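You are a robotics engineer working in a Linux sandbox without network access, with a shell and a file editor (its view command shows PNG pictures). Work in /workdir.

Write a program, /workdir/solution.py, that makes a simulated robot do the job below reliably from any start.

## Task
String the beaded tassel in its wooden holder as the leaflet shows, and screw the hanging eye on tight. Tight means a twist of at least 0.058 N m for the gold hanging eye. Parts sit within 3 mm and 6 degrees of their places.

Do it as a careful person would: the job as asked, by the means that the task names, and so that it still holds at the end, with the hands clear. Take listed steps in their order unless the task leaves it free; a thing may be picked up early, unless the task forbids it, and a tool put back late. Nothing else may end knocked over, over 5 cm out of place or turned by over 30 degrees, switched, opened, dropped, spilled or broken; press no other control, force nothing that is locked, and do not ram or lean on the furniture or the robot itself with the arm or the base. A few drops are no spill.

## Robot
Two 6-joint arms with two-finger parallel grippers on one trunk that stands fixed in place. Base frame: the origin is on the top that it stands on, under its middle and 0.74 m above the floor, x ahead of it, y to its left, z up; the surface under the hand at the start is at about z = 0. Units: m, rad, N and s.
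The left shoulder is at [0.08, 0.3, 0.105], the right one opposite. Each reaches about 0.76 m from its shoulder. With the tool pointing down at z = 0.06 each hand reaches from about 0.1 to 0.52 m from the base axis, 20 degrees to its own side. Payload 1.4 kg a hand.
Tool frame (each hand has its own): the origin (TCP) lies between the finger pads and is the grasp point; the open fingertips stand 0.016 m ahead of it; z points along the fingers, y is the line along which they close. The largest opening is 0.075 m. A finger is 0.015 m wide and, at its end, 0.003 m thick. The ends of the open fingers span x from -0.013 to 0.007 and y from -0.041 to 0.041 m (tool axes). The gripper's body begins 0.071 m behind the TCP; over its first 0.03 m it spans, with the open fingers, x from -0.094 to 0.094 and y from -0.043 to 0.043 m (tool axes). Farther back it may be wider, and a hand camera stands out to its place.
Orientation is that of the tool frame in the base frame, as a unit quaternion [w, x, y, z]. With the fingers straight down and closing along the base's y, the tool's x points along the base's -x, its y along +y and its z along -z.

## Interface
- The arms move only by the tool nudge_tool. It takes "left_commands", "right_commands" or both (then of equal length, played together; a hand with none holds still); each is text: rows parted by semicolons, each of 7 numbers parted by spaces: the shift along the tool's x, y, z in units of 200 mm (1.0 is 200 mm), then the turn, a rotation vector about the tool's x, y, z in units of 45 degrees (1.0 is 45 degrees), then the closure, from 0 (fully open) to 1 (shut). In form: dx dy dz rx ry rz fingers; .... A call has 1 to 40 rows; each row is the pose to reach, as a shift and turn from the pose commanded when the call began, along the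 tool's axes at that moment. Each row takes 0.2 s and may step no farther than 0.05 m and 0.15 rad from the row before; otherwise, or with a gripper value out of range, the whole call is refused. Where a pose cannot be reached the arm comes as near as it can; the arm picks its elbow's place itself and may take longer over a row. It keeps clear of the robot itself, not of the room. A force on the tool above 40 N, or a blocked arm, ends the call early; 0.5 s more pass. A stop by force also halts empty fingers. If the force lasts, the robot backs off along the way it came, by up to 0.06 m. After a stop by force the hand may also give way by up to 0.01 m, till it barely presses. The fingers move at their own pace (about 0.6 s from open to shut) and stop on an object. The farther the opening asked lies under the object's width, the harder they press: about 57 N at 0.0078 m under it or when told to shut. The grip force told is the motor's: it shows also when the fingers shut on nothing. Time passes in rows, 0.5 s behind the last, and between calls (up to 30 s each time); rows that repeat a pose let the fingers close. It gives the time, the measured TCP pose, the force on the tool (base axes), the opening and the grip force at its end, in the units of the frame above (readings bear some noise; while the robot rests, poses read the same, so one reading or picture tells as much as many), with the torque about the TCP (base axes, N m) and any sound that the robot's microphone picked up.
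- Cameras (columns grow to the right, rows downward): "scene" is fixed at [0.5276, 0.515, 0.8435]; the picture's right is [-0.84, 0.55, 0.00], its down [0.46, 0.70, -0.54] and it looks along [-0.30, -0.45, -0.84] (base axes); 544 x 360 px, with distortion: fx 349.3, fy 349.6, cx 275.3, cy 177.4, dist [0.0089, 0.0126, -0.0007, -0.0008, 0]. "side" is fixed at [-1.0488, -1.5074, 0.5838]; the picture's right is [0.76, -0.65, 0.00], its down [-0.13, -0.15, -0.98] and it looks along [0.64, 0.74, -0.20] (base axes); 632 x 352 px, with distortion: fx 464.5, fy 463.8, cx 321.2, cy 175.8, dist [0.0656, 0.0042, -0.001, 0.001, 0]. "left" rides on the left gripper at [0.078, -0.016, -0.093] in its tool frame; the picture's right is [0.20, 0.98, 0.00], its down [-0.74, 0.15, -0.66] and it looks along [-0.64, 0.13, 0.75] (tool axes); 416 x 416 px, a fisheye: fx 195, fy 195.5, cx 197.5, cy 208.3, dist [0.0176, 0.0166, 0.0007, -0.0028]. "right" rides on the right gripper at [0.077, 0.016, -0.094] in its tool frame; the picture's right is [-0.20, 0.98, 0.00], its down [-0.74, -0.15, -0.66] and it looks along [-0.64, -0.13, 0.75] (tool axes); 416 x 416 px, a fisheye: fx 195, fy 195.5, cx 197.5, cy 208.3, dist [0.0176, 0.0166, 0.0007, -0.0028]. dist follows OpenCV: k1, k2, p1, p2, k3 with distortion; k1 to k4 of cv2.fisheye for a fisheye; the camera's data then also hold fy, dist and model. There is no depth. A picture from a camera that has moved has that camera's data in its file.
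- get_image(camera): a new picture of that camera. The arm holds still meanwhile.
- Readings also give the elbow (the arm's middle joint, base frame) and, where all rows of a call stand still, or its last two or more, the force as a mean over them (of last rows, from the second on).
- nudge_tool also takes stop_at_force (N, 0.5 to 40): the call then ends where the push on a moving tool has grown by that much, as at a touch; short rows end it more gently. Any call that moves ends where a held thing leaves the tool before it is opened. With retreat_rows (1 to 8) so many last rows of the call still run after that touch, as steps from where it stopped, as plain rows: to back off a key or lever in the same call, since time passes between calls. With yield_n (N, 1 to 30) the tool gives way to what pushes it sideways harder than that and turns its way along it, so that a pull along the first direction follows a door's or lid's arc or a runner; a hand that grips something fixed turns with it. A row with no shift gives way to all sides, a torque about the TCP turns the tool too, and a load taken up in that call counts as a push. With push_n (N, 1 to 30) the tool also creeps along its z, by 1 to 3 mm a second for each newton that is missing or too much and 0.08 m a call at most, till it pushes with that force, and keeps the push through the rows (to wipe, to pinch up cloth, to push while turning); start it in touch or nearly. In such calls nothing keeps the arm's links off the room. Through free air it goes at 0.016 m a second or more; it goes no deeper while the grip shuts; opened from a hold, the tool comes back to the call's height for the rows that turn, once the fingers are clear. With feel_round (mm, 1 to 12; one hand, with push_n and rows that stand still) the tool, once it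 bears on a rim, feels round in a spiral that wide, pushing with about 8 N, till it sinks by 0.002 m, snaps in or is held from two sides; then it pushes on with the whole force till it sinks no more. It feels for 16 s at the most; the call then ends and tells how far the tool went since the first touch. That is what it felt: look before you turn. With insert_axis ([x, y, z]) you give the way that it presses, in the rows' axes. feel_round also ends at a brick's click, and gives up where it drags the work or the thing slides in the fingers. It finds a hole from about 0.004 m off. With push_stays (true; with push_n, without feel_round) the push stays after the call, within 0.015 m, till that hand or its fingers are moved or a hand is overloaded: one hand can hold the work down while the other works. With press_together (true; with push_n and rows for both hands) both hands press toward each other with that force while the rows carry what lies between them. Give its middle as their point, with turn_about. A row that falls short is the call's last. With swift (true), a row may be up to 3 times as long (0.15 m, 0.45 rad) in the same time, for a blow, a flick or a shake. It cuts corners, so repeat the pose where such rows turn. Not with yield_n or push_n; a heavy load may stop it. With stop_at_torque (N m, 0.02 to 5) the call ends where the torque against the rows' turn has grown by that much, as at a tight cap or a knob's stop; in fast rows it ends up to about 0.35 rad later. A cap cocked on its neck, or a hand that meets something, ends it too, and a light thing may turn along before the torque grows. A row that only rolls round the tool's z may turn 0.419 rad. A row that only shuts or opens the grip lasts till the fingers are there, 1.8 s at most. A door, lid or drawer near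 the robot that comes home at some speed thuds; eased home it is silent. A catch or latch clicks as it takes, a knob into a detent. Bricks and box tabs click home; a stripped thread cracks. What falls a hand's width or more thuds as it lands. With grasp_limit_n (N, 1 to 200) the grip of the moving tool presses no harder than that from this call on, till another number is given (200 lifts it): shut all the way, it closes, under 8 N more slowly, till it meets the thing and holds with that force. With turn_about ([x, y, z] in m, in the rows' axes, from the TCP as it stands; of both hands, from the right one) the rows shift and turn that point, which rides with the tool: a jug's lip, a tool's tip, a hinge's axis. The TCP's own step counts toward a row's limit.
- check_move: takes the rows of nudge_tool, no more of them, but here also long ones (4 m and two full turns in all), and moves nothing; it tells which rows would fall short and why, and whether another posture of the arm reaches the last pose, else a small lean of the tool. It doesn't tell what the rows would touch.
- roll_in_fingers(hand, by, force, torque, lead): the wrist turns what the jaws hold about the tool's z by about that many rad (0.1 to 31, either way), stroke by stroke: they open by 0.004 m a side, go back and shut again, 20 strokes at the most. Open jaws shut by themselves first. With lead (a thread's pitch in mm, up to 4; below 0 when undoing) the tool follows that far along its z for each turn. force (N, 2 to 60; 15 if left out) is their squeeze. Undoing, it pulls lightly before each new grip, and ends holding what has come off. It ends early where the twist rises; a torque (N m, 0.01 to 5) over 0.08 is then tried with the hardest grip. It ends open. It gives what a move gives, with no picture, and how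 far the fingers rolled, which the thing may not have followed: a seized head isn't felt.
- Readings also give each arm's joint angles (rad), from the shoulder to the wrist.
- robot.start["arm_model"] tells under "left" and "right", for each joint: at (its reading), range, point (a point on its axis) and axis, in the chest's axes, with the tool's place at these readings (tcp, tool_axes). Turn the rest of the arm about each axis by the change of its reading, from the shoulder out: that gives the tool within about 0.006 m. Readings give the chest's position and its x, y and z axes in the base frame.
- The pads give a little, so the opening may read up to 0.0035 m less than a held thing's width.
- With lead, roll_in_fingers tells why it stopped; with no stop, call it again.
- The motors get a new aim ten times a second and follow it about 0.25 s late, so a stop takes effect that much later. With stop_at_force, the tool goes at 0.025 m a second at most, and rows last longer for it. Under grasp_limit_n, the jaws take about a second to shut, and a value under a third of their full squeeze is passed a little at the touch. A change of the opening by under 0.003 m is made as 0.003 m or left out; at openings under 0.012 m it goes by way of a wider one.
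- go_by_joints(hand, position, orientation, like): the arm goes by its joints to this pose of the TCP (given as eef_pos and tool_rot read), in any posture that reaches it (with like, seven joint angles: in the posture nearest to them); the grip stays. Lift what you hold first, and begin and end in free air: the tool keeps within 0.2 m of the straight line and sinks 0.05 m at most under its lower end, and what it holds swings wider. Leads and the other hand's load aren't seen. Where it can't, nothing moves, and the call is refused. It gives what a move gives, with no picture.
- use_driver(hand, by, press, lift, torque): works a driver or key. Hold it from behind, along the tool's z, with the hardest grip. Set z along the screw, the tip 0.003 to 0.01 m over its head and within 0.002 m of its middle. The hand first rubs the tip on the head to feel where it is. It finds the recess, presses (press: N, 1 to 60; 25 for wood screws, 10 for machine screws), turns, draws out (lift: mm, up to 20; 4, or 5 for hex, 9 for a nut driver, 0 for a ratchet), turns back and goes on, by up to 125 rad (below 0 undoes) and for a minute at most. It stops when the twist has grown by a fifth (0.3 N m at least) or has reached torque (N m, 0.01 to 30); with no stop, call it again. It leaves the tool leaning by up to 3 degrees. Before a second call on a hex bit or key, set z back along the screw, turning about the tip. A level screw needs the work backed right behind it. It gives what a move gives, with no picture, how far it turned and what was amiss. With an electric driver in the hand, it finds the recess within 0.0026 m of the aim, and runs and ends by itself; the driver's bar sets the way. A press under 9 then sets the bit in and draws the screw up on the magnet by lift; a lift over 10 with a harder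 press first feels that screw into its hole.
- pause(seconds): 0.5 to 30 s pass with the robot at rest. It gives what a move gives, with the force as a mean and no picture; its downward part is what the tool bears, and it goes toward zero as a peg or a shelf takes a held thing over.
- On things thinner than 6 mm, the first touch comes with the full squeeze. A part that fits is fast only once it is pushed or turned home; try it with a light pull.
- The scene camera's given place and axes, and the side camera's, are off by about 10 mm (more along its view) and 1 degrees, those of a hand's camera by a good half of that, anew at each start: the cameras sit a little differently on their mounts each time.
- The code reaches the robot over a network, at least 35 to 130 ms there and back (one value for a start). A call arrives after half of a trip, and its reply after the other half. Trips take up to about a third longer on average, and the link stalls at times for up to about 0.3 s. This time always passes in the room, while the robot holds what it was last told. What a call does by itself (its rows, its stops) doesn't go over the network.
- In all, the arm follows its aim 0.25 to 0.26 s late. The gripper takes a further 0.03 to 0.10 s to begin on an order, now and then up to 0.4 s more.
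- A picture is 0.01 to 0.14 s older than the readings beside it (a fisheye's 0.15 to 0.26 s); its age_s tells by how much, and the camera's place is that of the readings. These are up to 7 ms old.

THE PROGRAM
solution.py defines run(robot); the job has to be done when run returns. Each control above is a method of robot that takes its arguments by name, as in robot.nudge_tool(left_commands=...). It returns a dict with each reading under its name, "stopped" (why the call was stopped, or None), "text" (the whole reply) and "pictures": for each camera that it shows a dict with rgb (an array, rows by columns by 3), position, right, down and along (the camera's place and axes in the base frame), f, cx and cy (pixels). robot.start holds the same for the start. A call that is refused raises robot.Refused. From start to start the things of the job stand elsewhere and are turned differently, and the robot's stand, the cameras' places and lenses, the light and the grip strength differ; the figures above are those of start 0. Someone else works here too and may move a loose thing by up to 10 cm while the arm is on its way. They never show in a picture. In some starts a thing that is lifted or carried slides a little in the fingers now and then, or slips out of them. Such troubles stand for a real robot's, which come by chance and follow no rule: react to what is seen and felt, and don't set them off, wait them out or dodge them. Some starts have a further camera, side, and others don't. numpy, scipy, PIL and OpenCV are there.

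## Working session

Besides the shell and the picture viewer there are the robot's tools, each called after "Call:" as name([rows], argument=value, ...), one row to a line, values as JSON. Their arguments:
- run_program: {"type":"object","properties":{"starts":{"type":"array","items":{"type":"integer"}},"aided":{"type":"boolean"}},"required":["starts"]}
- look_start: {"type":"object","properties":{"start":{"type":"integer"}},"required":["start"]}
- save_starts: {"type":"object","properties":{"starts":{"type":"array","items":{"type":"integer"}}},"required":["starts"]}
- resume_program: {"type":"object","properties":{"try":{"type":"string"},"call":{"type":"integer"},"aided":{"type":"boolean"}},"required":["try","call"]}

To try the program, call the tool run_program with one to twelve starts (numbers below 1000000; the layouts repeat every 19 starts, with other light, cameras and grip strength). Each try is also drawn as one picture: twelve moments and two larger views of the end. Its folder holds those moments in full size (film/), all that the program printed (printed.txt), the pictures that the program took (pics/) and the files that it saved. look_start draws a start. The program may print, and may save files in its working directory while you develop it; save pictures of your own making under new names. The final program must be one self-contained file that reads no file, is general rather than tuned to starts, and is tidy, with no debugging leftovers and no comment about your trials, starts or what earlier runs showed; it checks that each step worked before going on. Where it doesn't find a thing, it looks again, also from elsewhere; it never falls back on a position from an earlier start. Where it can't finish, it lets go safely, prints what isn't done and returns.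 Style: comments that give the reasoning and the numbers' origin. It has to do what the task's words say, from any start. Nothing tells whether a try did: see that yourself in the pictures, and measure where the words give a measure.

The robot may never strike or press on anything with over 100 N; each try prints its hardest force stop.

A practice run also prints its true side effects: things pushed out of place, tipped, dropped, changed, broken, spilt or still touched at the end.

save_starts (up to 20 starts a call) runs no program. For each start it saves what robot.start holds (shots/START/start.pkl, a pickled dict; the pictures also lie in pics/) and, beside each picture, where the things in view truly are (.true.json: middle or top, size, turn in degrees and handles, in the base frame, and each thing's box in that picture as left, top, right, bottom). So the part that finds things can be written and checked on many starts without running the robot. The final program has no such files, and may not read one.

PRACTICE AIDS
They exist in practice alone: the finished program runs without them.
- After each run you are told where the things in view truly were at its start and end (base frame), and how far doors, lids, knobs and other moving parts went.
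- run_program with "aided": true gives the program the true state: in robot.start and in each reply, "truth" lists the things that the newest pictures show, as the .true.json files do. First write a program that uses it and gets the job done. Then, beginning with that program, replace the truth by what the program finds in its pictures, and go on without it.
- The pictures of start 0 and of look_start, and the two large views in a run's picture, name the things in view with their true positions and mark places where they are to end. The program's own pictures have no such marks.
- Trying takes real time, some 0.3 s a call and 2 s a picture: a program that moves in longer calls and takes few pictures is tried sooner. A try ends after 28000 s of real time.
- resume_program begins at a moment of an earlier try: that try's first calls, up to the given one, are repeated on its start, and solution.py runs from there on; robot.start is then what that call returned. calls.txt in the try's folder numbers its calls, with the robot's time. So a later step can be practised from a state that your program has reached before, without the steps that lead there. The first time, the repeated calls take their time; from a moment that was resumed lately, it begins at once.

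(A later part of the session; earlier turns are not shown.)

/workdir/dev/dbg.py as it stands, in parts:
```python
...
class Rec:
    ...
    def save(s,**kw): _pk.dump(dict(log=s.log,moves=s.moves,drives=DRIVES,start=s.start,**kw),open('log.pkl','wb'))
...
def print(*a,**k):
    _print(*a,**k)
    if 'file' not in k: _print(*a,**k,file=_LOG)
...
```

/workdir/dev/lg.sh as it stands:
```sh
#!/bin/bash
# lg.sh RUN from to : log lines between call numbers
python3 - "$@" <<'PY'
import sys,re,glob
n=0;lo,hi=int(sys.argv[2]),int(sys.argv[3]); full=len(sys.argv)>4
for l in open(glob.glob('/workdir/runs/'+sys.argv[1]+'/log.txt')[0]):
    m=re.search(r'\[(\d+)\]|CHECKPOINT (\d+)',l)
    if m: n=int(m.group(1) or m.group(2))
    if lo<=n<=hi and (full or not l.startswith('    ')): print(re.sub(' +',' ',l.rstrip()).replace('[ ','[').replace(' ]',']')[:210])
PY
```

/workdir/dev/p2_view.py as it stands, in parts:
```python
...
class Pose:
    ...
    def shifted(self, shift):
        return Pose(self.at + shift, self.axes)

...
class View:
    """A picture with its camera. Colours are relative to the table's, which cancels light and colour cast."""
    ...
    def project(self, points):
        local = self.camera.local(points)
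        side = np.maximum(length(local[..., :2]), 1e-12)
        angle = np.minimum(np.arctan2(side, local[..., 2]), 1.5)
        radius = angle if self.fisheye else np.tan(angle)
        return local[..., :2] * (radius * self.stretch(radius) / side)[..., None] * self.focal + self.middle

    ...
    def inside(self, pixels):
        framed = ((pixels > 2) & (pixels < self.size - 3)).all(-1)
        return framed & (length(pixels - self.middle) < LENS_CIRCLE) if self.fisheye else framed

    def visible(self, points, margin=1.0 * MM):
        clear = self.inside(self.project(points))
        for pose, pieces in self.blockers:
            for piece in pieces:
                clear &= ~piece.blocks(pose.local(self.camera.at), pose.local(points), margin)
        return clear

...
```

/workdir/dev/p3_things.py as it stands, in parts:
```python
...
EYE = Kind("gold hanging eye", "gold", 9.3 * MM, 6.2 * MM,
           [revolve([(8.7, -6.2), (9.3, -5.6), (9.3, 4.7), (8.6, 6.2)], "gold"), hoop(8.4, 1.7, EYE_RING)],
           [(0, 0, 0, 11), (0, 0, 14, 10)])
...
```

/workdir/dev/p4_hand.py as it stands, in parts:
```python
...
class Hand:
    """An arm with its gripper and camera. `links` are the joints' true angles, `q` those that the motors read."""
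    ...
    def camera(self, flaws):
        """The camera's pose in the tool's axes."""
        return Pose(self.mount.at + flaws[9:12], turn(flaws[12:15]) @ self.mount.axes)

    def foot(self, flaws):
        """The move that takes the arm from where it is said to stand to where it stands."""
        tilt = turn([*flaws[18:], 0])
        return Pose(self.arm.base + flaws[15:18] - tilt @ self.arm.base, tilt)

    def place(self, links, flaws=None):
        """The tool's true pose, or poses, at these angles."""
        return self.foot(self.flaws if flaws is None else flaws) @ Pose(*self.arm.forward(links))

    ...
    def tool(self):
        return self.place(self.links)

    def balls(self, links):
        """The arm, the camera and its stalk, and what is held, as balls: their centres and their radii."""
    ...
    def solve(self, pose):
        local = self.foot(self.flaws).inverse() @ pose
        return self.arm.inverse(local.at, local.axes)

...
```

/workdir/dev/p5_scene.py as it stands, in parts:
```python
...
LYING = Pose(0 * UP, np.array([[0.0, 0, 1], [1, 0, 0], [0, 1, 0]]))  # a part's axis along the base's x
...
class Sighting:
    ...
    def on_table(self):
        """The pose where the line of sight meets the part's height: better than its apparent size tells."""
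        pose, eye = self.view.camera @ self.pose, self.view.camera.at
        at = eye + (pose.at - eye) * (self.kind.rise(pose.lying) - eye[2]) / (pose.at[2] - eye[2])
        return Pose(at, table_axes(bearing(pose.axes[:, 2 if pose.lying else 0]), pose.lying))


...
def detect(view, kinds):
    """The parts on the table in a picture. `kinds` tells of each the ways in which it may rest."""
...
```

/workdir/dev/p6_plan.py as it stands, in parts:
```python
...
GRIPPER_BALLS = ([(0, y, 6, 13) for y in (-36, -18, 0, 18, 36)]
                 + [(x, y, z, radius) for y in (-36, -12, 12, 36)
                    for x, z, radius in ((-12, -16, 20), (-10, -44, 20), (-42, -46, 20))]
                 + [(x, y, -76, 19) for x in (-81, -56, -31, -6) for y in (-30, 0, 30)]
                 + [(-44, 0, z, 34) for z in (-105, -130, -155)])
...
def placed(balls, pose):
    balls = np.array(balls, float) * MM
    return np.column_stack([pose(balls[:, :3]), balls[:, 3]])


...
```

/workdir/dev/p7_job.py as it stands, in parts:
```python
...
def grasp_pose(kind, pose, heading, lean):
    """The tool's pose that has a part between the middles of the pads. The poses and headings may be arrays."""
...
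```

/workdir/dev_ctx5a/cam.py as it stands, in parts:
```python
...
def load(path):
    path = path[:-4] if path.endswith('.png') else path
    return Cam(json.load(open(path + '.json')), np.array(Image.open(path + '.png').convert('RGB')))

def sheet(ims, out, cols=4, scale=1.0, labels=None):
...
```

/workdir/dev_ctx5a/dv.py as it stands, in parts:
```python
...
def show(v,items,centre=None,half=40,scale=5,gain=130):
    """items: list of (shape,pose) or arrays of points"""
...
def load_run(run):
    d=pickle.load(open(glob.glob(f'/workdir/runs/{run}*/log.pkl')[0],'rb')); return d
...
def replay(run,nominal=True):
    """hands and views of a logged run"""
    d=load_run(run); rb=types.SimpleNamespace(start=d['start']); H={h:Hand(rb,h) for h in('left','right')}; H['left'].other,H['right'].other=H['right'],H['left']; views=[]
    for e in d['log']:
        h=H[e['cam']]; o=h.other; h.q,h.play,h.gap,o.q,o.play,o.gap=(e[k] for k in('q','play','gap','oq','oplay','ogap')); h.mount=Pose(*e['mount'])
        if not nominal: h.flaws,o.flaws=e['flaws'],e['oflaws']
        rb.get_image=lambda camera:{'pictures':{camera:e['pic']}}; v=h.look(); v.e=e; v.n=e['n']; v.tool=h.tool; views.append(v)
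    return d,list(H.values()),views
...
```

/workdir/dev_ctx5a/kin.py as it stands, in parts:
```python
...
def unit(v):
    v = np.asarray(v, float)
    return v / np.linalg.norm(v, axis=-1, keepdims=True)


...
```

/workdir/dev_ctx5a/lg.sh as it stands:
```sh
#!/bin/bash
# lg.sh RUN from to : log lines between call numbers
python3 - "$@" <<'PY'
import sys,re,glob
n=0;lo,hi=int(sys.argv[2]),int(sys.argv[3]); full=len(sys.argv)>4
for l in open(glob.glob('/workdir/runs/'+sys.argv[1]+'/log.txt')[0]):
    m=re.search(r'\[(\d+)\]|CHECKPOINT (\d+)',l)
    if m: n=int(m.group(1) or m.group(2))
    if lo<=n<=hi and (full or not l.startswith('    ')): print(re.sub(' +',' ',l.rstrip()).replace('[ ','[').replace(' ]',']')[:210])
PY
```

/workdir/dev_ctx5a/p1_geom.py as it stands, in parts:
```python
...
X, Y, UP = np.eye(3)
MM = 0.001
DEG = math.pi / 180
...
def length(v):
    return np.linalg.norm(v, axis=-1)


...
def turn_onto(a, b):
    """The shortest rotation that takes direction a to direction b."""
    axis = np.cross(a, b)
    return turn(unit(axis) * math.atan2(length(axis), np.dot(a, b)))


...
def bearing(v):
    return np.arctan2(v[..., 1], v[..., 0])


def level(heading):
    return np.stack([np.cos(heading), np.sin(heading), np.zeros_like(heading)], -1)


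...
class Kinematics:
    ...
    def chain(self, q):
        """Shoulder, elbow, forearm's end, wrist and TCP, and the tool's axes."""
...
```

```bash
cd /workdir/dev; grep -h OBJ ../runs/04[01]_start*/log.txt | cut -c1-260 | sed 's/row [0-9, ]*//' | head -30; ./lg.sh 041_start7 790 1020 | cut -c1-170 | grep -v "^gold sp.*?$\|examined\|no route" | tail -32
```

```text
    [48] OBJECTION left hand would fall short: (row 9: the arm would meet the other arm; short by 0.005 m and 0.017 rad; another posture of the arm reaches the last pose)
    [374] OBJECTION right hand would fall short: (row 12: the arm would meet the other arm; short by 0.011 m and 0.017 rad; no clear posture reaches the last pose from here; it does with the tool turned by [0.035, 0.209, 0.157] rad about the base axes)
    [378] OBJECTION left hand would fall short: (row 11: the arm would meet the robot's body; short by 0.012 m and 0.017 rad; no clear posture reaches the last pose from here; it does with the tool turned by [-0.244, 0.471, 0.017] rad about the base
    [386] OBJECTION left hand would fall short: (row 11: the arm would meet the robot's body; short by 0.027 m and 0.052 rad; no clear posture reaches the last pose from here)
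    [161] OBJECTION left hand would fall short: (row 12: the arm would meet the robot's body; short by 0.017 m and 0.035 rad; no clear posture reaches the last pose from here; it does with the tool turned by [0.0, 0.192, -0.175] rad about the base axes)
    [162] OBJECTION left hand would fall short: (row 12: the arm would meet the other arm; short by 0.015 m and 0.035 rad; no clear posture reaches the last pose from here; it does with the tool turned by [0.07, 0.192, -0.157] rad about the base axes)
    [166] OBJECTION right hand would fall short: (row 11: the arm would meet the robot's body; short by 0.013 m and 0.017 rad; no clear posture reaches the last pose from here; it does with the tool turned by [-0.349, 0.349, -0.175] rad about the ba
    [256] OBJECTION right hand would fall short: (row 11: the arm would meet the robot's body; short by 0.029 m and 0.052 rad; no clear posture reaches the last pose from here)
    [132] OBJECTION left hand would fall short: (row 12: the arm would meet the other arm; short by 0.004 m and 0.0 rad; no clear posture reaches the last pose from here; it does with the tool turned by [-0.105, 0.209, -0.105] rad about the base axes)
    [287] OBJECTION right hand would fall short: (row 12: the arm would meet the robot's body; short by 0.038 m and 3.84 rad; another posture of the arm reaches the last pose)
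    [297] OBJECTION right hand would fall short: (row 10: joint 4 at its end (1 is at the shoulder); short by 0.011 m and 0.052 rad; another posture of the arm reaches the last pose)
    [288] OBJECTION left hand would fall short: (row 12: the arm would meet the robot's body; short by 0.012 m and 0.0 rad; no clear posture reaches the last pose from here; it does with the tool turned by [0.349, 0.384, -0.035] rad about the base axes)
    [289] OBJECTION left hand would fall short: (row 12: the arm would meet the robot's body; short by 0.022 m and 0.017 rad; no clear posture reaches the last pose from here)
    [294] OBJECTION right hand would fall short: (row 12: the arm would meet the robot's body; short by 0.048 m and 0.105 rad; no clear posture reaches the last pose from here)
    [302] OBJECTION right hand would fall short: (row 12: the arm would meet the robot's body; short by 0.032 m and 0.07 rad; no clear posture reaches the last pose from here; it does with the tool turned by [-0.122, 0.367, 0.349] rad about the base axe
    [48] OBJECTION right hand would fall short: (row 8: the arm would meet the other arm; short by 0.013 m and 0.035 rad; another posture of the arm reaches the last pose)
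 way [-2.06 1.53 -7.21] slid [-2.63 -1.49 3.02] TRUE [0.27, -0.001, 0.218] tilt 2 yaw 26.0
 way [0.27 0.08 -7.75] slid [-2.2 -1.38 2.3] TRUE [0.268, 0.001, 0.218] tilt 2 yaw 25.0
 way [0.27 0.46 10.91] slid [-2.29 -1.39 2.61] TRUE [0.269, 0.001, 0.199] tilt 2 yaw 25.0
 inserted [-0.48 -1.03 1.1] [1.1 1.3 2.5] [0.27 0.46 10.91]
 inspect [896] l gold_spacer_ring 0.85/1.00 last 0.96/1.00 neg 0.24/1.00 [2.58 0.77 -1.81] [0.81 -0.77] TRUE [0.267, 0.0, 0.13] tilt 0 yaw -91.0
 inspect [897] r gold_spacer_ring 0.92/1.00 last 0.94/1.00 neg 0.49/1.00 [0.07 0.06 -0.22] [0.8 0.98] TRUE [0.267, 0.0, 0.13] tilt 0 yaw -91.0
CHECKPOINT 897 t=1016
white bead right cost 0.18 heading 30 lean 25 [422.58 -97.23 9.]
 seen-map [-0.27 -0.65 -0.] miss [-3.84 1.02 -0.89] [1.5 0.9 0.] gap 22.7
 load [912] 0.79/0.66 [3.05 -2.13 -0.23] gap 0.0 TRUE [0.439, -0.101, 0.058] tilt 0 yaw -8.0 expected [430.19 -100.62 58.81]
 load [916] 0.55/0.67 [4.38 0.11 -0.73] gap 0.0 TRUE [0.273, 0.002, 0.232] tilt 1 yaw 22.0 expected [262.87 4.76 230.85]
 watcher -50 55 0.09 across 0.98
 way [-5.07 -3.23 -18.71] slid [0.07 -3.21 -1.95] TRUE [0.272, 0.003, 0.234] tilt 1 yaw 22.0
 way [0.8 -1.97 -8.92] slid [-1.63 -0.08 -3.71] TRUE [0.269, -0.001, 0.223] tilt 2 yaw 21.0
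 way [-3.3 2.71 -4.77] slid [0.49 -3.3 -1.79] TRUE [0.27, -0.003, 0.221] tilt 1 yaw 23.0
 way [-0.11 -2.05 -10.63] slid [-1.52 -0.02 -3.66] TRUE [0.269, -0.001, 0.224] tilt 2 yaw 20.0
 way [-2.98 2.27 -3.35] slid [0.44 -3.1 -1.75] TRUE [0.27, -0.002, 0.219] tilt 1 yaw 22.0
 way [-2. 0.2 -8.89] slid [0.07 -2.85 -2.19] TRUE [0.27, -0.001, 0.224] tilt 1 yaw 21.0
 way [-2.87 1.76 0.76] slid [-0.36 -3.31 -0.5] TRUE [0.273, 0.002, 0.216] tilt 4 yaw 22.0
 inserted [-3.73 -2.83 -10.84] [-0.1 2.2 5.] [-2.87 1.76 0.76]
SETBACK [963] the white bead missed the rod
 load [974] 0.49/0.66 [4.81 0.92 -1.07] gap 0.0 TRUE [0.272, -0.002, 0.23] tilt 1 yaw 22.0 expected [261.76 -0.99 227.54]
 watcher -50 55 0.09 across 0.98
 way [-4.46 1.92 -13.06] slid [-0.48 -3.08 -0.31] TRUE [0.272, -0.003, 0.229] tilt 1 yaw 22.0
 way [-0.41 1.62 -7.07] slid [0.54 -3.16 -1.72] TRUE [0.268, -0.003, 0.223] tilt 1 yaw 20.0
 way [-0.96 1.64 -5.26] slid [0.63 -3.17 -2.03] TRUE [0.269, -0.001, 0.221] tilt 1 yaw 20.0
 way [-1.69 0.69 -8.35] slid [0.27 -2.9 -2.41] TRUE [0.27, -0.001, 0.223] tilt 1 yaw 18.0
 way [-2.53 0.93 -4.68] slid [0.54 -3.12 -2.] TRUE [0.271, -0.001, 0.22] tilt 1 yaw 19.0
 way [-2.91 0.5 -7.86] slid [0.35 -3.06 -2.12] TRUE [0.27, -0.001, 0.223] tilt 1 yaw 21.0
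 way [-2.86 1.32 0.09] slid [-0.54 -3.17 -0.27] TRUE [0.273, 0.002, 0.216] tilt 4 yaw 21.0
 inserted [-2.87 -2.87 -11.03] [2.4 1.8 4.9] [-2.86 1.32 0.09]
SETBACK [1018] the white bead missed the rod
```

```bash
cd /workdir/dev; cat > t_x.py <<'E'
from dv import *
d=load_run('041_start9')
for m in d['moves']:
    if 392<=m['n']<=404: print(m['n'],m['name'],np.array(m['left_eef_pos'])*1e3,np.array(m['left_joint angles'])/DEG,m['left_force'],'R',np.array(m['right_eef_pos'])*1e3,m['stopped'])
for e in d['drives']:
    if 392<=e['n']<=404: print(e['n'],e['hand'],e['l0']/DEG,e['path'][-1]/DEG)
E
python3 t_x.py; sed -n 392,402p ../runs/041_start9/calls.txt
```

```text
393 nudge_tool [303.2 343.3 311.9] [-10.08 -21.2    0.    83.82  74.2   89.32  -2.69] [0.2, -1.2, -0.3] R [ 291.2 -342.5  294.4] None
395 nudge_tool [303.2 343.3 312. ] [-10.08 -21.2    0.    83.82  74.2   89.32  -2.69] [0.0, 0.2, -0.6] R [ 291.1 -342.5  294.2] None
398 nudge_tool [200.    2.4  71.4] [63.43 22.98  0.   89.09 67.9  87.38  0.8 ] [0.8, 0.7, 2.4] R [ 290.9 -342.6  293.9] None
400 nudge_tool [217.4 -22.9  50.5] [62.91 21.2   0.   95.51 53.4  87.78  0.92] [0.7, -1.4, 4.3] R [ 290.6 -342.8  293.8] None
401 go_by_joints [219.5 -26.6  51.7] [62.91 21.08  0.   95.4  52.6  87.78  0.97] [-0.1, 0.6, -0.6] R [ 290.6 -342.8  293.7] None
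402 nudge_tool [219.8 -26.8  51.9] [62.8  21.08  0.   95.4  52.48 87.72  0.92] [0.0, -0.3, 0.0] R [ 290.5 -342.9  293.6] None
403 nudge_tool [219.6 -22.9  72.3] [62.62 20.4   0.   91.62 57.98 87.78  0.69] [0.3, 0.8, -1.6] R [ 290.5 -342.9  293.5] None
392 right [ 74.06  32.07  80.26  75.15  96.99 -45.88] [-10. -20.  85.  75.  90.   0.]
397 left [-10.2  -20.34  84.22  75.34  89.99  -0.02] [63.25 25.21 90.09 70.76 88.22  3.09]
402 left [62.79 22.31 95.21 54.11 88.54  3.27] [62.71 21.34 90.78 59.51 88.52  3.18]
392 481.2 s check_move
393 488.6 s nudge_tool
394 488.7 s check_move
395 490.1 s nudge_tool
396 490.2 s check_move
397 490.3 s check_move
398 494.6 s nudge_tool
399 494.7 s get_image
400 496.5 s nudge_tool
401 497.4 s go_by_joints
402 498.7 s nudge_tool
```

```bash
cd /workdir/dev; cat > t_x.py <<'E'
from dv import *
d,H,V=replay('041_start9',False)
v=[v for v in V if v.n==399][0]; h=v.hand
h.q,h.play,h.flaws=v.e['q'],v.e['play'],v.e['flaws']
S=detect(v,{EYE:[LYING]}); seen=S[0].on_table(); print(seen.at*1e3,bearing(seen.axes[:,2])/DEG)
g=grasp_pose(EYE,seen,bearing(seen.axes[:,2]),-5*DEG).shifted(7*MM*UP); print(g.at*1e3,h.solve(g)/DEG,h.links/DEG,h.tool.at*1e3); print(h.arm.range/DEG, h.flaws[:6]/DEG)
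print([m for m in d['moves'] if m['n']==400])
E
python3 t_x.py; ls ../runs/041_start9/ | head -30; grep -n "short\|meet" ../runs/041_start9/printed.txt | head
```

```text
[197.98  27.9    9.3 ] -59.52484493564362
[197.37  28.93  25.66] [63.06 25.66 98.39 62.01 88.2   3.37] [63.1  24.44 89.44 69.05 88.18  3.11] [204.76  11.68  68.06]
[[-148.  173.]
 [ -88.  118.]
 [   2.  175.]
 [ -88.   88.]
 [   2.  178.]
 [-118.  118.]] [-0.18  0.68 -0.15  1.1   0.62  2.48]
[{'n': 400, 'name': 'nudge_tool', 'stopped': None, 'time': 496.5, 'left_eef_pos': [0.2174, -0.0229, 0.0505], 'left_tool_rot': [0.063, 0.514, 0.853, -0.061], 'left_force': [0.7, -1.4, 4.3], 'left_torque': [-0.22, -0.13, -0.03], 'left_finger_gap': 0.0367, 'left_finger_force': 0.0, 'left_joint angles': [1.098, 0.37, 0.0, 1.667, 0.932, 1.532, 0.016], 'left_elbow': [0.113, 0.197, 0.351], 'right_eef_pos': [0.2906, -0.3428, 0.2938], 'right_tool_rot': [0.32, 0.092, 0.943, -0.026], 'right_force': [0.5, 0.1, 1.4], 'right_torque': [-0.04, -0.01, -0.03], 'right_finger_gap': 0.0362, 'right_finger_force': 0.1, 'right_joint angles': [-0.19, -0.358, 0.0, 1.487, 1.36, 1.566, 0.009], 'right_elbow': [-0.0112, -0.286, 0.352], "left joints allow a turn about the tool's z of": [2.094, -2.094], 'the left forearm leant on something, up to 14 N': '', 'chest position': [-0.0, 0.0, 0.1051], 'chest axes': [[1.0, 0.0, 0.0001], [0.0, 1.0, -0.0001], [-0.0001, 0.0001, 1.0]]}]
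calls.txt
film
film.png
log.pkl
log.txt
pics
printed.txt
solution.py
state_108.pkl
state_164.pkl
state_200.pkl
state_240.pkl
state_282.pkl
state_30.pkl
state_328.pkl
state_366.pkl
state_65.pkl
1:SETBACK [401] the left arm stopped: it fell short
2:SETBACK [413] the left arm stopped: it fell short
3:SETBACK [425] the left arm stopped: it fell short
4:SETBACK [437] the left arm stopped: it fell short
5:SETBACK [449] the left arm stopped: it fell short
```

```bash
cd /workdir/dev; cat > t_keys.py <<'E'
import pickle,glob,sys,re,collections
for f in sorted(glob.glob('/workdir/runs/%s*/log.pkl'%sys.argv[1])):
    d=pickle.load(open(f,'rb')); out=[]
    for m in d['moves']:
        for k in m:
            if not re.match(r'(left|right)_|n$|name|stopped|time|chest|(left|right) joints allow',k): out.append((m['n'],k,str(m[k])[:60]))
    if out: print(f.split('/')[-2],out[:6],len(out))
E
python3 t_keys.py 04[01]; ls ../runs/041_start9/film | head -20
```

```text
040_start2 [(699, 'left hand out of reach, approached as far as the arm can', 'row 4 (row 4: joint 6 at its end (1 is at the shoulder); sho')] 1
041_start13 [(740, 'right hand out of reach, approached as far as the arm can', 'row 3 (row 3: joint 6 at its end (1 is at the shoulder); sho')] 1
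041_start14 [(440, 'the right forearm leant on something, up to 9 N', ''), (822, 'right hand out of reach, approached as far as the arm can', 'row 3 (row 3: joint 6 at its end (1 is at the shoulder); sho')] 2
041_start15 [(682, 'left hand out of reach, approached as far as the arm can', 'row 4 (row 4: joint 6 at its end (1 is at the shoulder); sho')] 1
041_start16 [(739, 'left hand out of reach, approached as far as the arm can', 'row 3 (row 3: joint 6 at its end (1 is at the shoulder); sho')] 1
041_start7 [(266, 'right hand out of reach, approached as far as the arm can', "row 2 (row 2: the arm would meet the robot's body; short by "), (318, 'right hand out of reach, approached as far as the arm can', "row 6 (row 6: the arm would meet the robot's body; short by "), (334, 'the left forearm leant on something, up to 5 N', ''), (444, 'right hand out of reach, approached as far as the arm can', 'row 1 (row 1: joint 4 at its end (1 is at the shoulder); sho')] 4
041_start9 [(400, 'the left forearm leant on something, up to 14 N', ''), (401, 'the left forearm leant on something, up to 13 N', ''), (410, 'the left forearm leant on something, up to 4 N', ''), (412, 'the left forearm leant on something, up to 15 N', ''), (413, 'the left forearm leant on something, up to 14 N', ''), (414, 'the left forearm leant on something, up to 5 N', '')] 15
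00_0s.png
01_28s.png
02_61s.png
03_88s.png
04_114s.png
05_156s.png
06_190s.png
07_240s.png
08_299s.png
09_376s.png
10_464s.png
11_546s.png
```

```bash
cd /workdir/dev; cat > t_x.py <<'E'
from dv import *
im=np.array(Image.open('/workdir/runs/041_start9/film/11_546s.png').convert('RGB')); print(im.shape)
f=np.array(Image.open('/workdir/runs/041_start9/film.png').convert('RGB'))
Image.fromarray(f[600:]).save('/workdir/v/a.png')
for run,ns in (('041_start14',(438,441)),('041_start7',(331,335))):
    d=load_run(run)
    for m in d['moves']:
        if ns[0]<=m['n']<=ns[1]: print(run,m['n'],[(np.array(m[h+'_eef_pos'])*1e3,np.array(m[h+'_joint angles'])/DEG) for h in('left','right')])
E
python3 t_x.py; ./lg.sh 041_start14 420 450 | cut -c1-150
```

```text
(400, 640, 3)
041_start14 440 [(array([304.2, 350.7, 304.6]), array([-10.2 , -20.  ,   0.  ,  84.22,  74.6 ,  92.02,  -1.38])), (array([206.2, -50.4,  63. ]), array([ 65.09,  21.2 ,   0.  ,  95.68,  70.7 ,  94.82, -17.99]))]
041_start14 441 [(array([304.1, 350.8, 304.5]), array([-10.2 , -20.  ,   0.  ,  84.22,  74.6 ,  92.02,  -1.38])), (array([205.7, -43.5,  25. ]), array([ 65.32,  23.61,   0.  , 100.78,  61.88,  94.08, -17.99]))]
041_start7 331 [(array([305.3, 340.5, 297.3]), array([-11.12, -19.82,   0.  ,  85.2 ,  74.71,  88.12,   2.98])), (array([ 318.7, -341. ,  340.3]), array([ -9.  , -14.38,   0.  ,  71.39,  79.18,  89.9 ,  -0.11]))]
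041_start7 334 [(array([79.5, -5.6, 68.2]), array([ 68.93,  10.71,   0.  , 110.92,  61.42,  72.48,  82.62])), (array([ 318.3, -341.4,  341.5]), array([ -9.22, -14.5 ,   0.  ,  71.28,  79.18,  90.01,  -0.11]))]
 load [437] 0.95/0.65 [1.37 -0.11 -0.18] gap 0.0 TRUE [0.313, -0.084, 0.053] tilt 90 yaw -93.0 expected [310.34 -84.59 53.18]
 relay [0.2 -0.06 0.01] -100.0 0.6096958931426457
gold hanging eye left cost 0.51 heading -100 lean 0 [200. -60. 9.3] lying
 seen-map [0.57 1.4 0.] miss [0.02 -0.22 0.27] [-0.9 1.7 -0.7] gap 18.2
```

View /workdir/v/a.png

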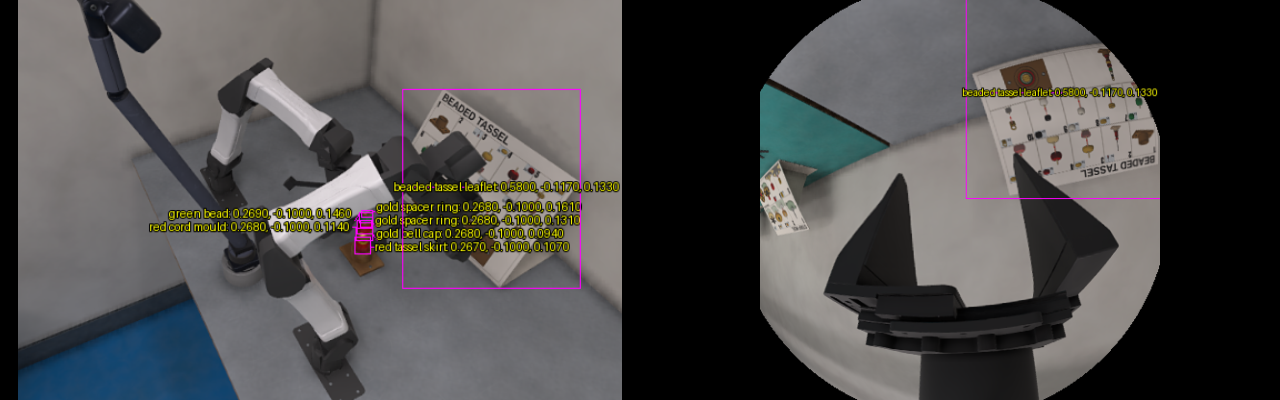

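```bash
cd /workdir/dev; cat > t_x.py <<'E'
from dv import *
d,H,V=replay('041_start9',False)
ims=[]
for v in V:
    h=v.hand; o=h.other; o.q,o.play,o.flaws=v.e['oq'],v.e['oplay'],v.e['oflaws']
    pts=o.foot(o.flaws)(o.arm.chain(o.links)[0]); w=pts[3]
    px=v.project(w)
    if not v.inside(px) or length(px-v.middle)>175 or not v.visible(w[None],0)[0] and False: continue
    if length(w-v.camera.at)>0.45: continue
    ims.append((v,o.links.copy(),o,length(px-v.middle)))
print(len(ims),[(v.n,round(r)) for v,_,_,r in ims])
out=[]
for v,links,o,r in ims[::max(1,len(ims)//6)][:6]:
    o.flaws=v.e['oflaws']; im=cv2.resize((np.clip(v.image*150/255,0,1)**0.6*255).astype(np.uint8),None,fx=1.3,fy=1.3)
    C,R=o.balls(links); B=placed(GRIPPER_BALLS,o.place(links))
    for c,rad in list(zip(C,R))+[(b[:3],b[3]) for b in B[-3:]]:
        s=unit(c-v.camera.at); F=turn_onto(UP,s); P=v.project(c+rad*level(np.arange(24)*15*DEG)@F.T)*1.3
        cv2.polylines(im,[np.int32(P)],True,(0,255,255),1)
    cv2.putText(im,str(v.n),(3,14),0,.5,(255,255,0)); out.append(im)
sheet(out,'/workdir/v/a.png',3)
E
python3 t_x.py
```

```text
35 [(90, 129), (97, 128), (100, 128), (103, 118), (107, 118), (133, 133), (138, 130), (144, 130), (150, 130), (156, 131), (159, 122), (163, 119), (189, 133), (192, 129), (195, 120), (199, 119), (225, 133), (232, 130), (235, 121), (239, 119), (266, 131), (271, 128), (274, 128), (277, 118), (281, 123), (307, 133), (312, 129), (317, 130), (320, 130), (323, 121), (327, 128), (353, 131), (358, 127), (361, 118), (365, 133)]
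```

View /workdir/v/a.png

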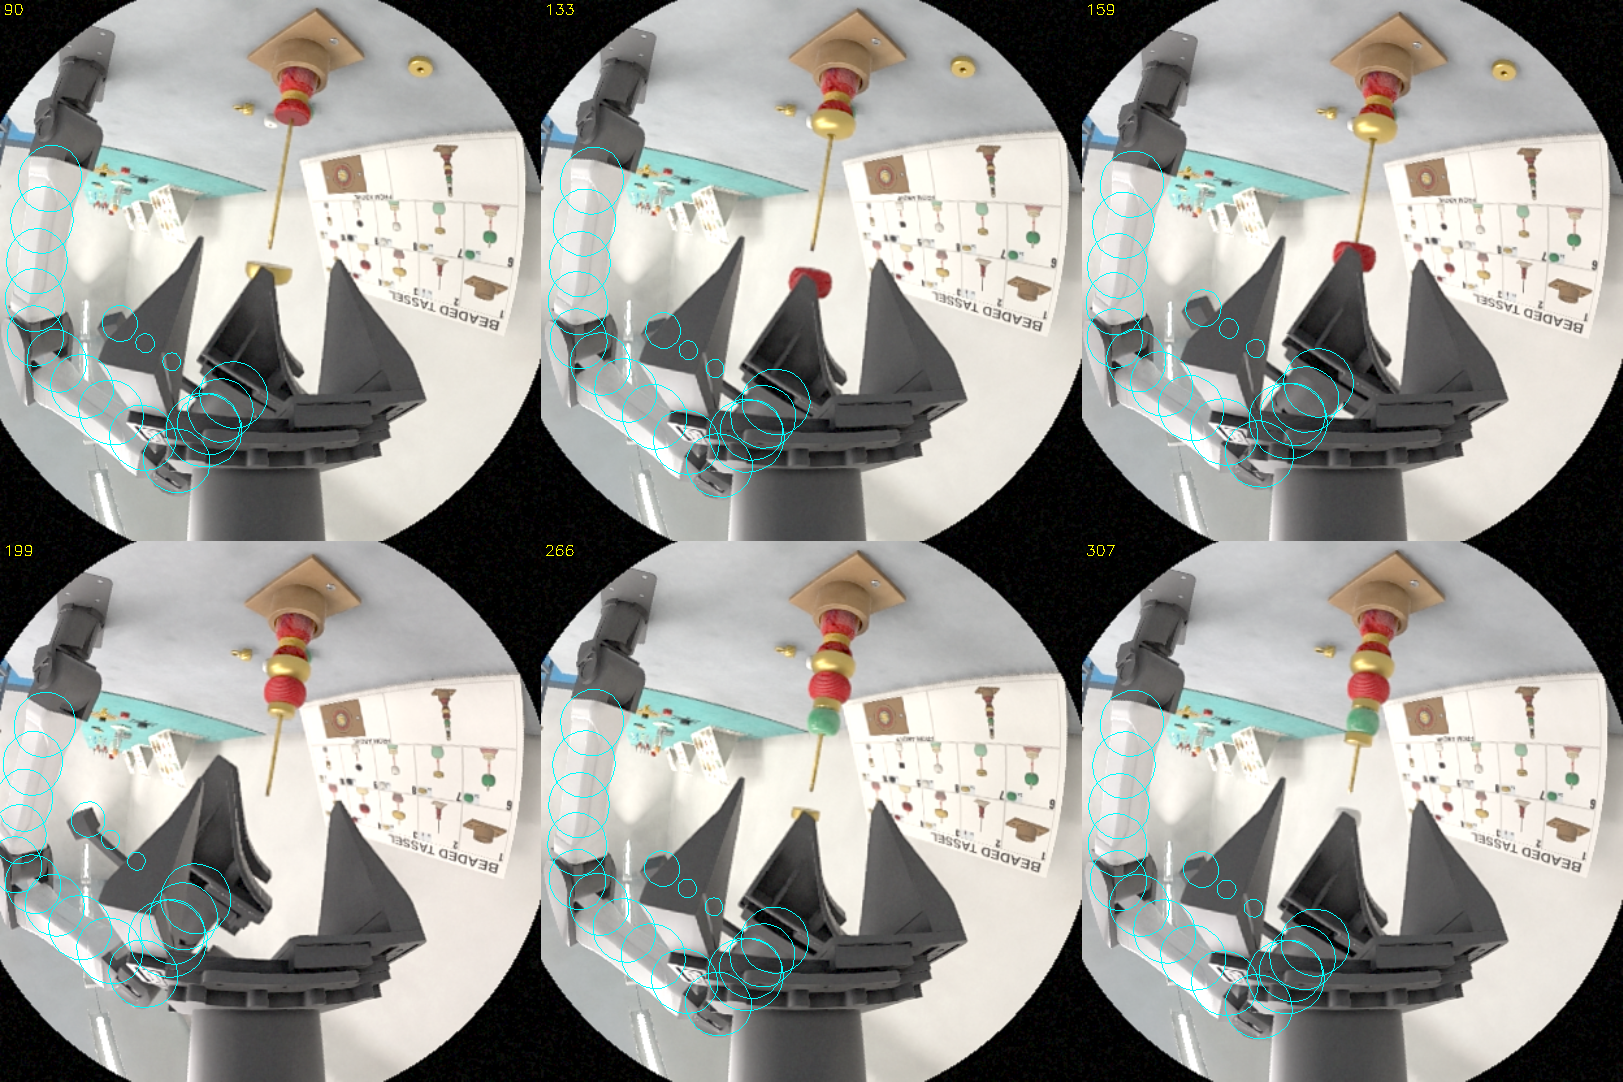

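```bash
cd /workdir/dev; ls ../shots | head -30 | tr '\n' ' '; cat > t_x.py <<'E'
from dv import *
out=[]
for s in range(19):
    f='/workdir/shots/%d/start.pkl'%s
    if not os.path.exists(f): continue
    st=pickle.load(open(f,'rb')); rb=types.SimpleNamespace(start=st)
    for cam in ('scene','side'):
        if cam not in st['pictures']: continue
        v=View(st['pictures'][cam])
        for name in ('left','right'):
            o=Hand(rb,name); links=o.links; pts=o.arm.chain(links)[0]; w=pts[3]; px=v.project(w)
            if not ((px>70)&(px<v.size-70)).all(): continue
            side=abs(unit(w-v.camera.at)[1])
            out.append((side/length(w-v.camera.at),s,cam,v,o,st['pictures'][cam]['rgb']))
out.sort(key=lambda t:-t[0]); ims=[]
for k,s,cam,v,o,rgb in out[:6]:
    links=o.links; pts=o.arm.chain(links)[0]; px=v.project(pts[3]); half=int(0.17*v.focal[0]/length(pts[3]-v.camera.at)); sc=230/half
    M=np.float32([[sc,0,230-sc*px[0]],[0,sc,230-sc*px[1]]]); im=cv2.warpAffine(((rgb/255)**0.6*255).astype(np.uint8),M,(460,460),flags=cv2.INTER_CUBIC)
    T=lambda P:v.project(P)@M[:,:2].T+M[:,2]
    C,R=o.balls(links); B=placed(GRIPPER_BALLS,o.place(links))
    for c,rad in list(zip(C,R))[3:9]+[(b[:3],b[3]) for b in B[-3:]]:
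        F=turn_onto(UP,unit(c-v.camera.at)); cv2.polylines(im,[np.int32(T(c+rad*level(np.arange(24)*15*DEG)@F.T))],True,(0,255,255),1)
    for dx in (0,20,40,60,80,100):
        for dz in (-40,-20,0,20,40): cv2.circle(im,tuple(np.int32(T(pts[3]+np.array([dx,0,dz])*MM))),2,(255,0,0),-1)
    cv2.putText(im,'%d %s %s'%(s,cam,o.name),(3,14),0,.5,(255,255,0)); ims.append(im)
print(o.arm.link,o.arm.hand); sheet(ims,'/workdir/v/a.png',3)
E
python3 t_x.py
```

```text
0 1 10 11 12 13 14 15 16 17 18 2 3 4 5 6 7 8 9 0.07403250345578269 [ 0.04 -0.    0.17]
```

View /workdir/v/a.png

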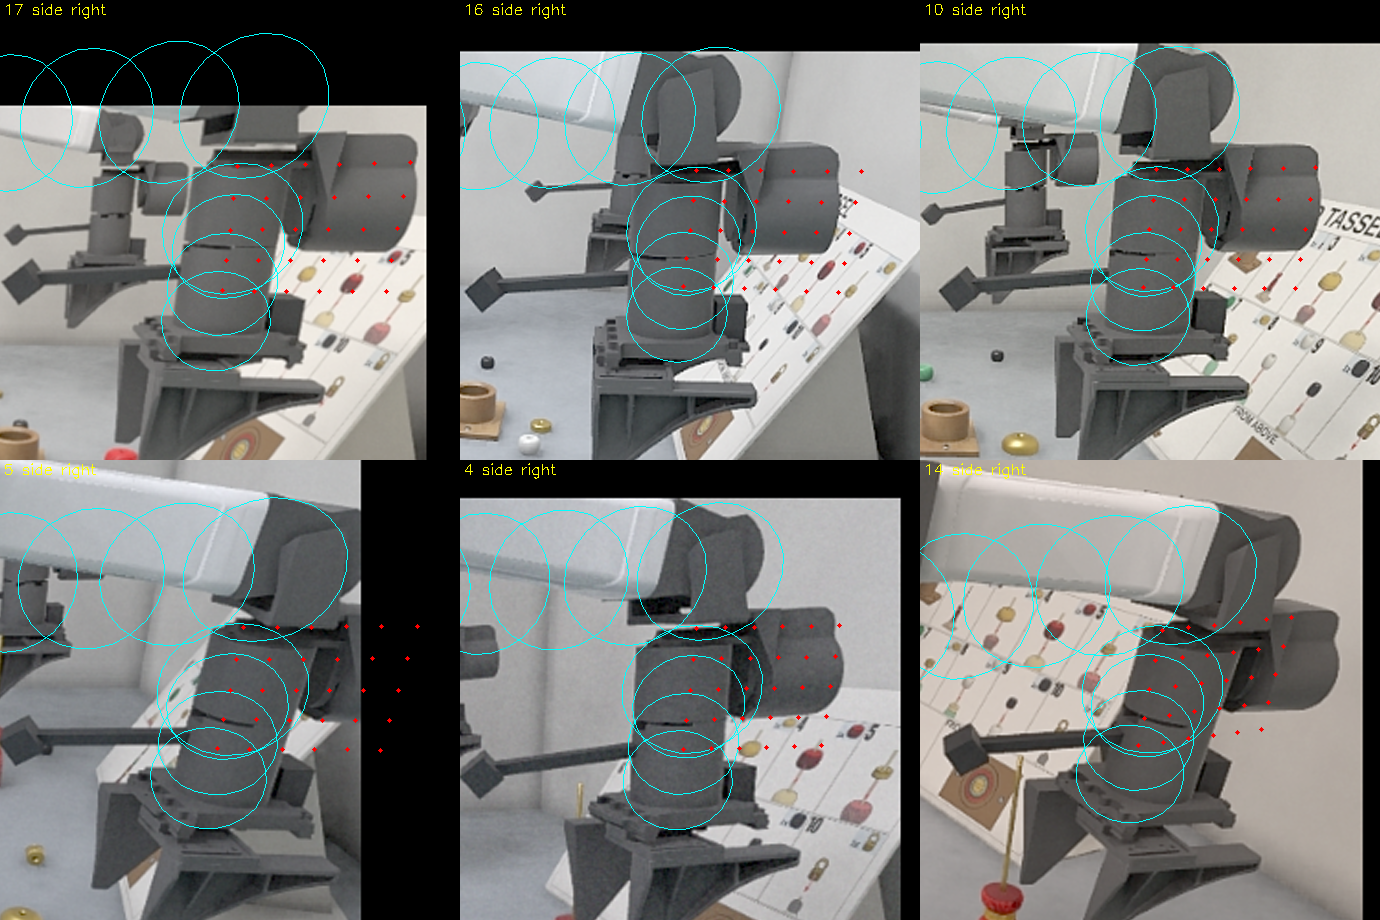

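```bash
cd /workdir/dev; ./lg.sh 041_start7 912 963 f | cut -c1-170; cat > t_x.py <<'E'
from dv import *
d,H,V=replay('041_start7',False)
ims=[]
for v in V:
    if 912<=v.n<=963:
        t=[t for t in v.e['truth'] or [] if 'white' in t['name']]
        if not t: continue
        h=H[1]; h.q,h.play,h.flaws=(v.e[k] if v.hand is h else v.e['o'+k] for k in('q','play','flaws'))
        c=h.tool([0,0,0.008]); im=show(v,[c],c,40,3); cv2.putText(im,'%d %s'%(v.n,v.hand.name),(3,14),0,.5,(255,255,0)); ims.append(im)
print(len(ims)); sheet(ims[:12],'/workdir/v/a.png',6)
E
python3 t_x.py
```

```text
 load [912] 0.79/0.66 [3.05 -2.13 -0.23] gap 0.0 TRUE [0.439, -0.101, 0.058] tilt 0 yaw -8.0 expected [430.19 -100.62 58.81]
 load [916] 0.55/0.67 [4.38 0.11 -0.73] gap 0.0 TRUE [0.273, 0.002, 0.232] tilt 1 yaw 22.0 expected [262.87 4.76 230.85]
 watcher -50 55 0.09 across 0.98
 [921] r load 0.51/0.65 [0.02 -0.69 13.45] fixed 0.77/1.00 [258.23 -2.02 207.99] d [-8.8 -7.51 -14.05]
 fingers 0.69/1.00 [1.93 0.1 -1.26] [922] l load 0.75/0.61 [0.89 4.06 8.25] fixed 0.87/1.00 [261.29 -0.39 204.65] d [-2.26 -6.56 -20.35]
 way [-5.07 -3.23 -18.71] slid [0.07 -3.21 -1.95] TRUE [0.272, 0.003, 0.234] tilt 1 yaw 22.0
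 [928] r load 0.44/0.68 [1.12 -0.61 12.54] fixed 0.80/0.97 [258.61 -1.89 207.69] d [-4.17 -2.3 -3.32]
 fingers 0.80/1.00 [2.68 -0.08 -1.67] [929] l load 0.72/0.55 [0.91 3.88 7.5] fixed 0.85/1.00 [260.92 0.17 204.63] d [0.17 -1.42 -9.22]
 way [0.8 -1.97 -8.92] slid [-1.63 -0.08 -3.71] TRUE [0.269, -0.001, 0.223] tilt 2 yaw 21.0
 [934] r load 0.53/0.69 [1.37 -0.52 12.18] fixed 0.81/0.96 [259.34 -1.92 206.34] d [-5.35 0.4 -2.42]
 fingers 0.80/1.00 [2.99 -0.13 -1.04] [935] l load 0.75/0.50 [0.53 3.72 7.43] fixed 0.85/1.00 [261.65 -0.49 204.88] d [-1.8 0.42 -7.41]
 way [-3.3 2.71 -4.77] slid [0.49 -3.3 -1.79] TRUE [0.27, -0.003, 0.221] tilt 1 yaw 23.0
 [941] r load 0.39/0.68 [-0.89 -0.41 14.47] fixed 0.78/1.00 [258.1 -1.8 207.26] d [-6.48 -4.58 -4.41]
 fingers 0.80/1.00 [2.71 0.06 -0.87] [942] l load 0.78/0.55 [0.91 3.38 7.29] fixed 0.84/1.00 [261.21 0.03 205.57] d [-0.53 -1.61 -10.73]
 way [-0.11 -2.05 -10.63] slid [-1.52 -0.02 -3.66] TRUE [0.269, -0.001, 0.224] tilt 2 yaw 20.0
 [948] r load 0.56/0.68 [0.83 -0.44 12.83] fixed 0.84/0.94 [259.68 -2.51 208.26] d [-5.85 -1.01 -0.]
 fingers 0.71/1.00 [2.69 0.02 -1.41] [949] l load 0.82/0.53 [0.86 3.15 7.78] fixed 0.85/1.00 [261.7 -0.06 205.33] d [-2.38 0.82 -5.97]
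 way [-2.98 2.27 -3.35] slid [0.44 -3.1 -1.75] TRUE [0.27, -0.002, 0.219] tilt 1 yaw 22.0
 [955] r load 0.53/0.67 [-0.46 -0.54 14.02] fixed 0.78/1.00 [258.54 -2.85 206.51] d [-6.11 -4.37 -4.33]
 fingers 0.72/1.00 [2.97 0.37 -0.39] [956] l load 0.78/0.55 [0.85 3.27 7.54] fixed 0.85/1.00 [261.44 0.01 205.09] d [-1.21 -1.15 -10.52]
 way [-2. 0.2 -8.89] slid [0.07 -2.85 -2.19] TRUE [0.27, -0.001, 0.224] tilt 1 yaw 21.0
 [962] r load 0.64/0.68 [0.49 -0.51 12.87] fixed 0.81/0.92 [261.39 1.04 207.48] d [-6.23 -2.19 3.98]
 fingers 0.68/1.00 [-0.75 2.99 3.52] [963] l load 0.38/0.64 [-1.24 1.34 13.54] fixed 0.89/1.00 [265.67 3.41 204.8] d [-0.69 -5.57 -2.29]
 way [-2.87 1.76 0.76] slid [-0.36 -3.31 -0.5] TRUE [0.273, 0.002, 0.216] tilt 4 yaw 22.0
 inserted [-3.73 -2.83 -10.84] [-0.1 2.2 5.] [-2.87 1.76 0.76]
SETBACK [963] the white bead missed the rod
16
```

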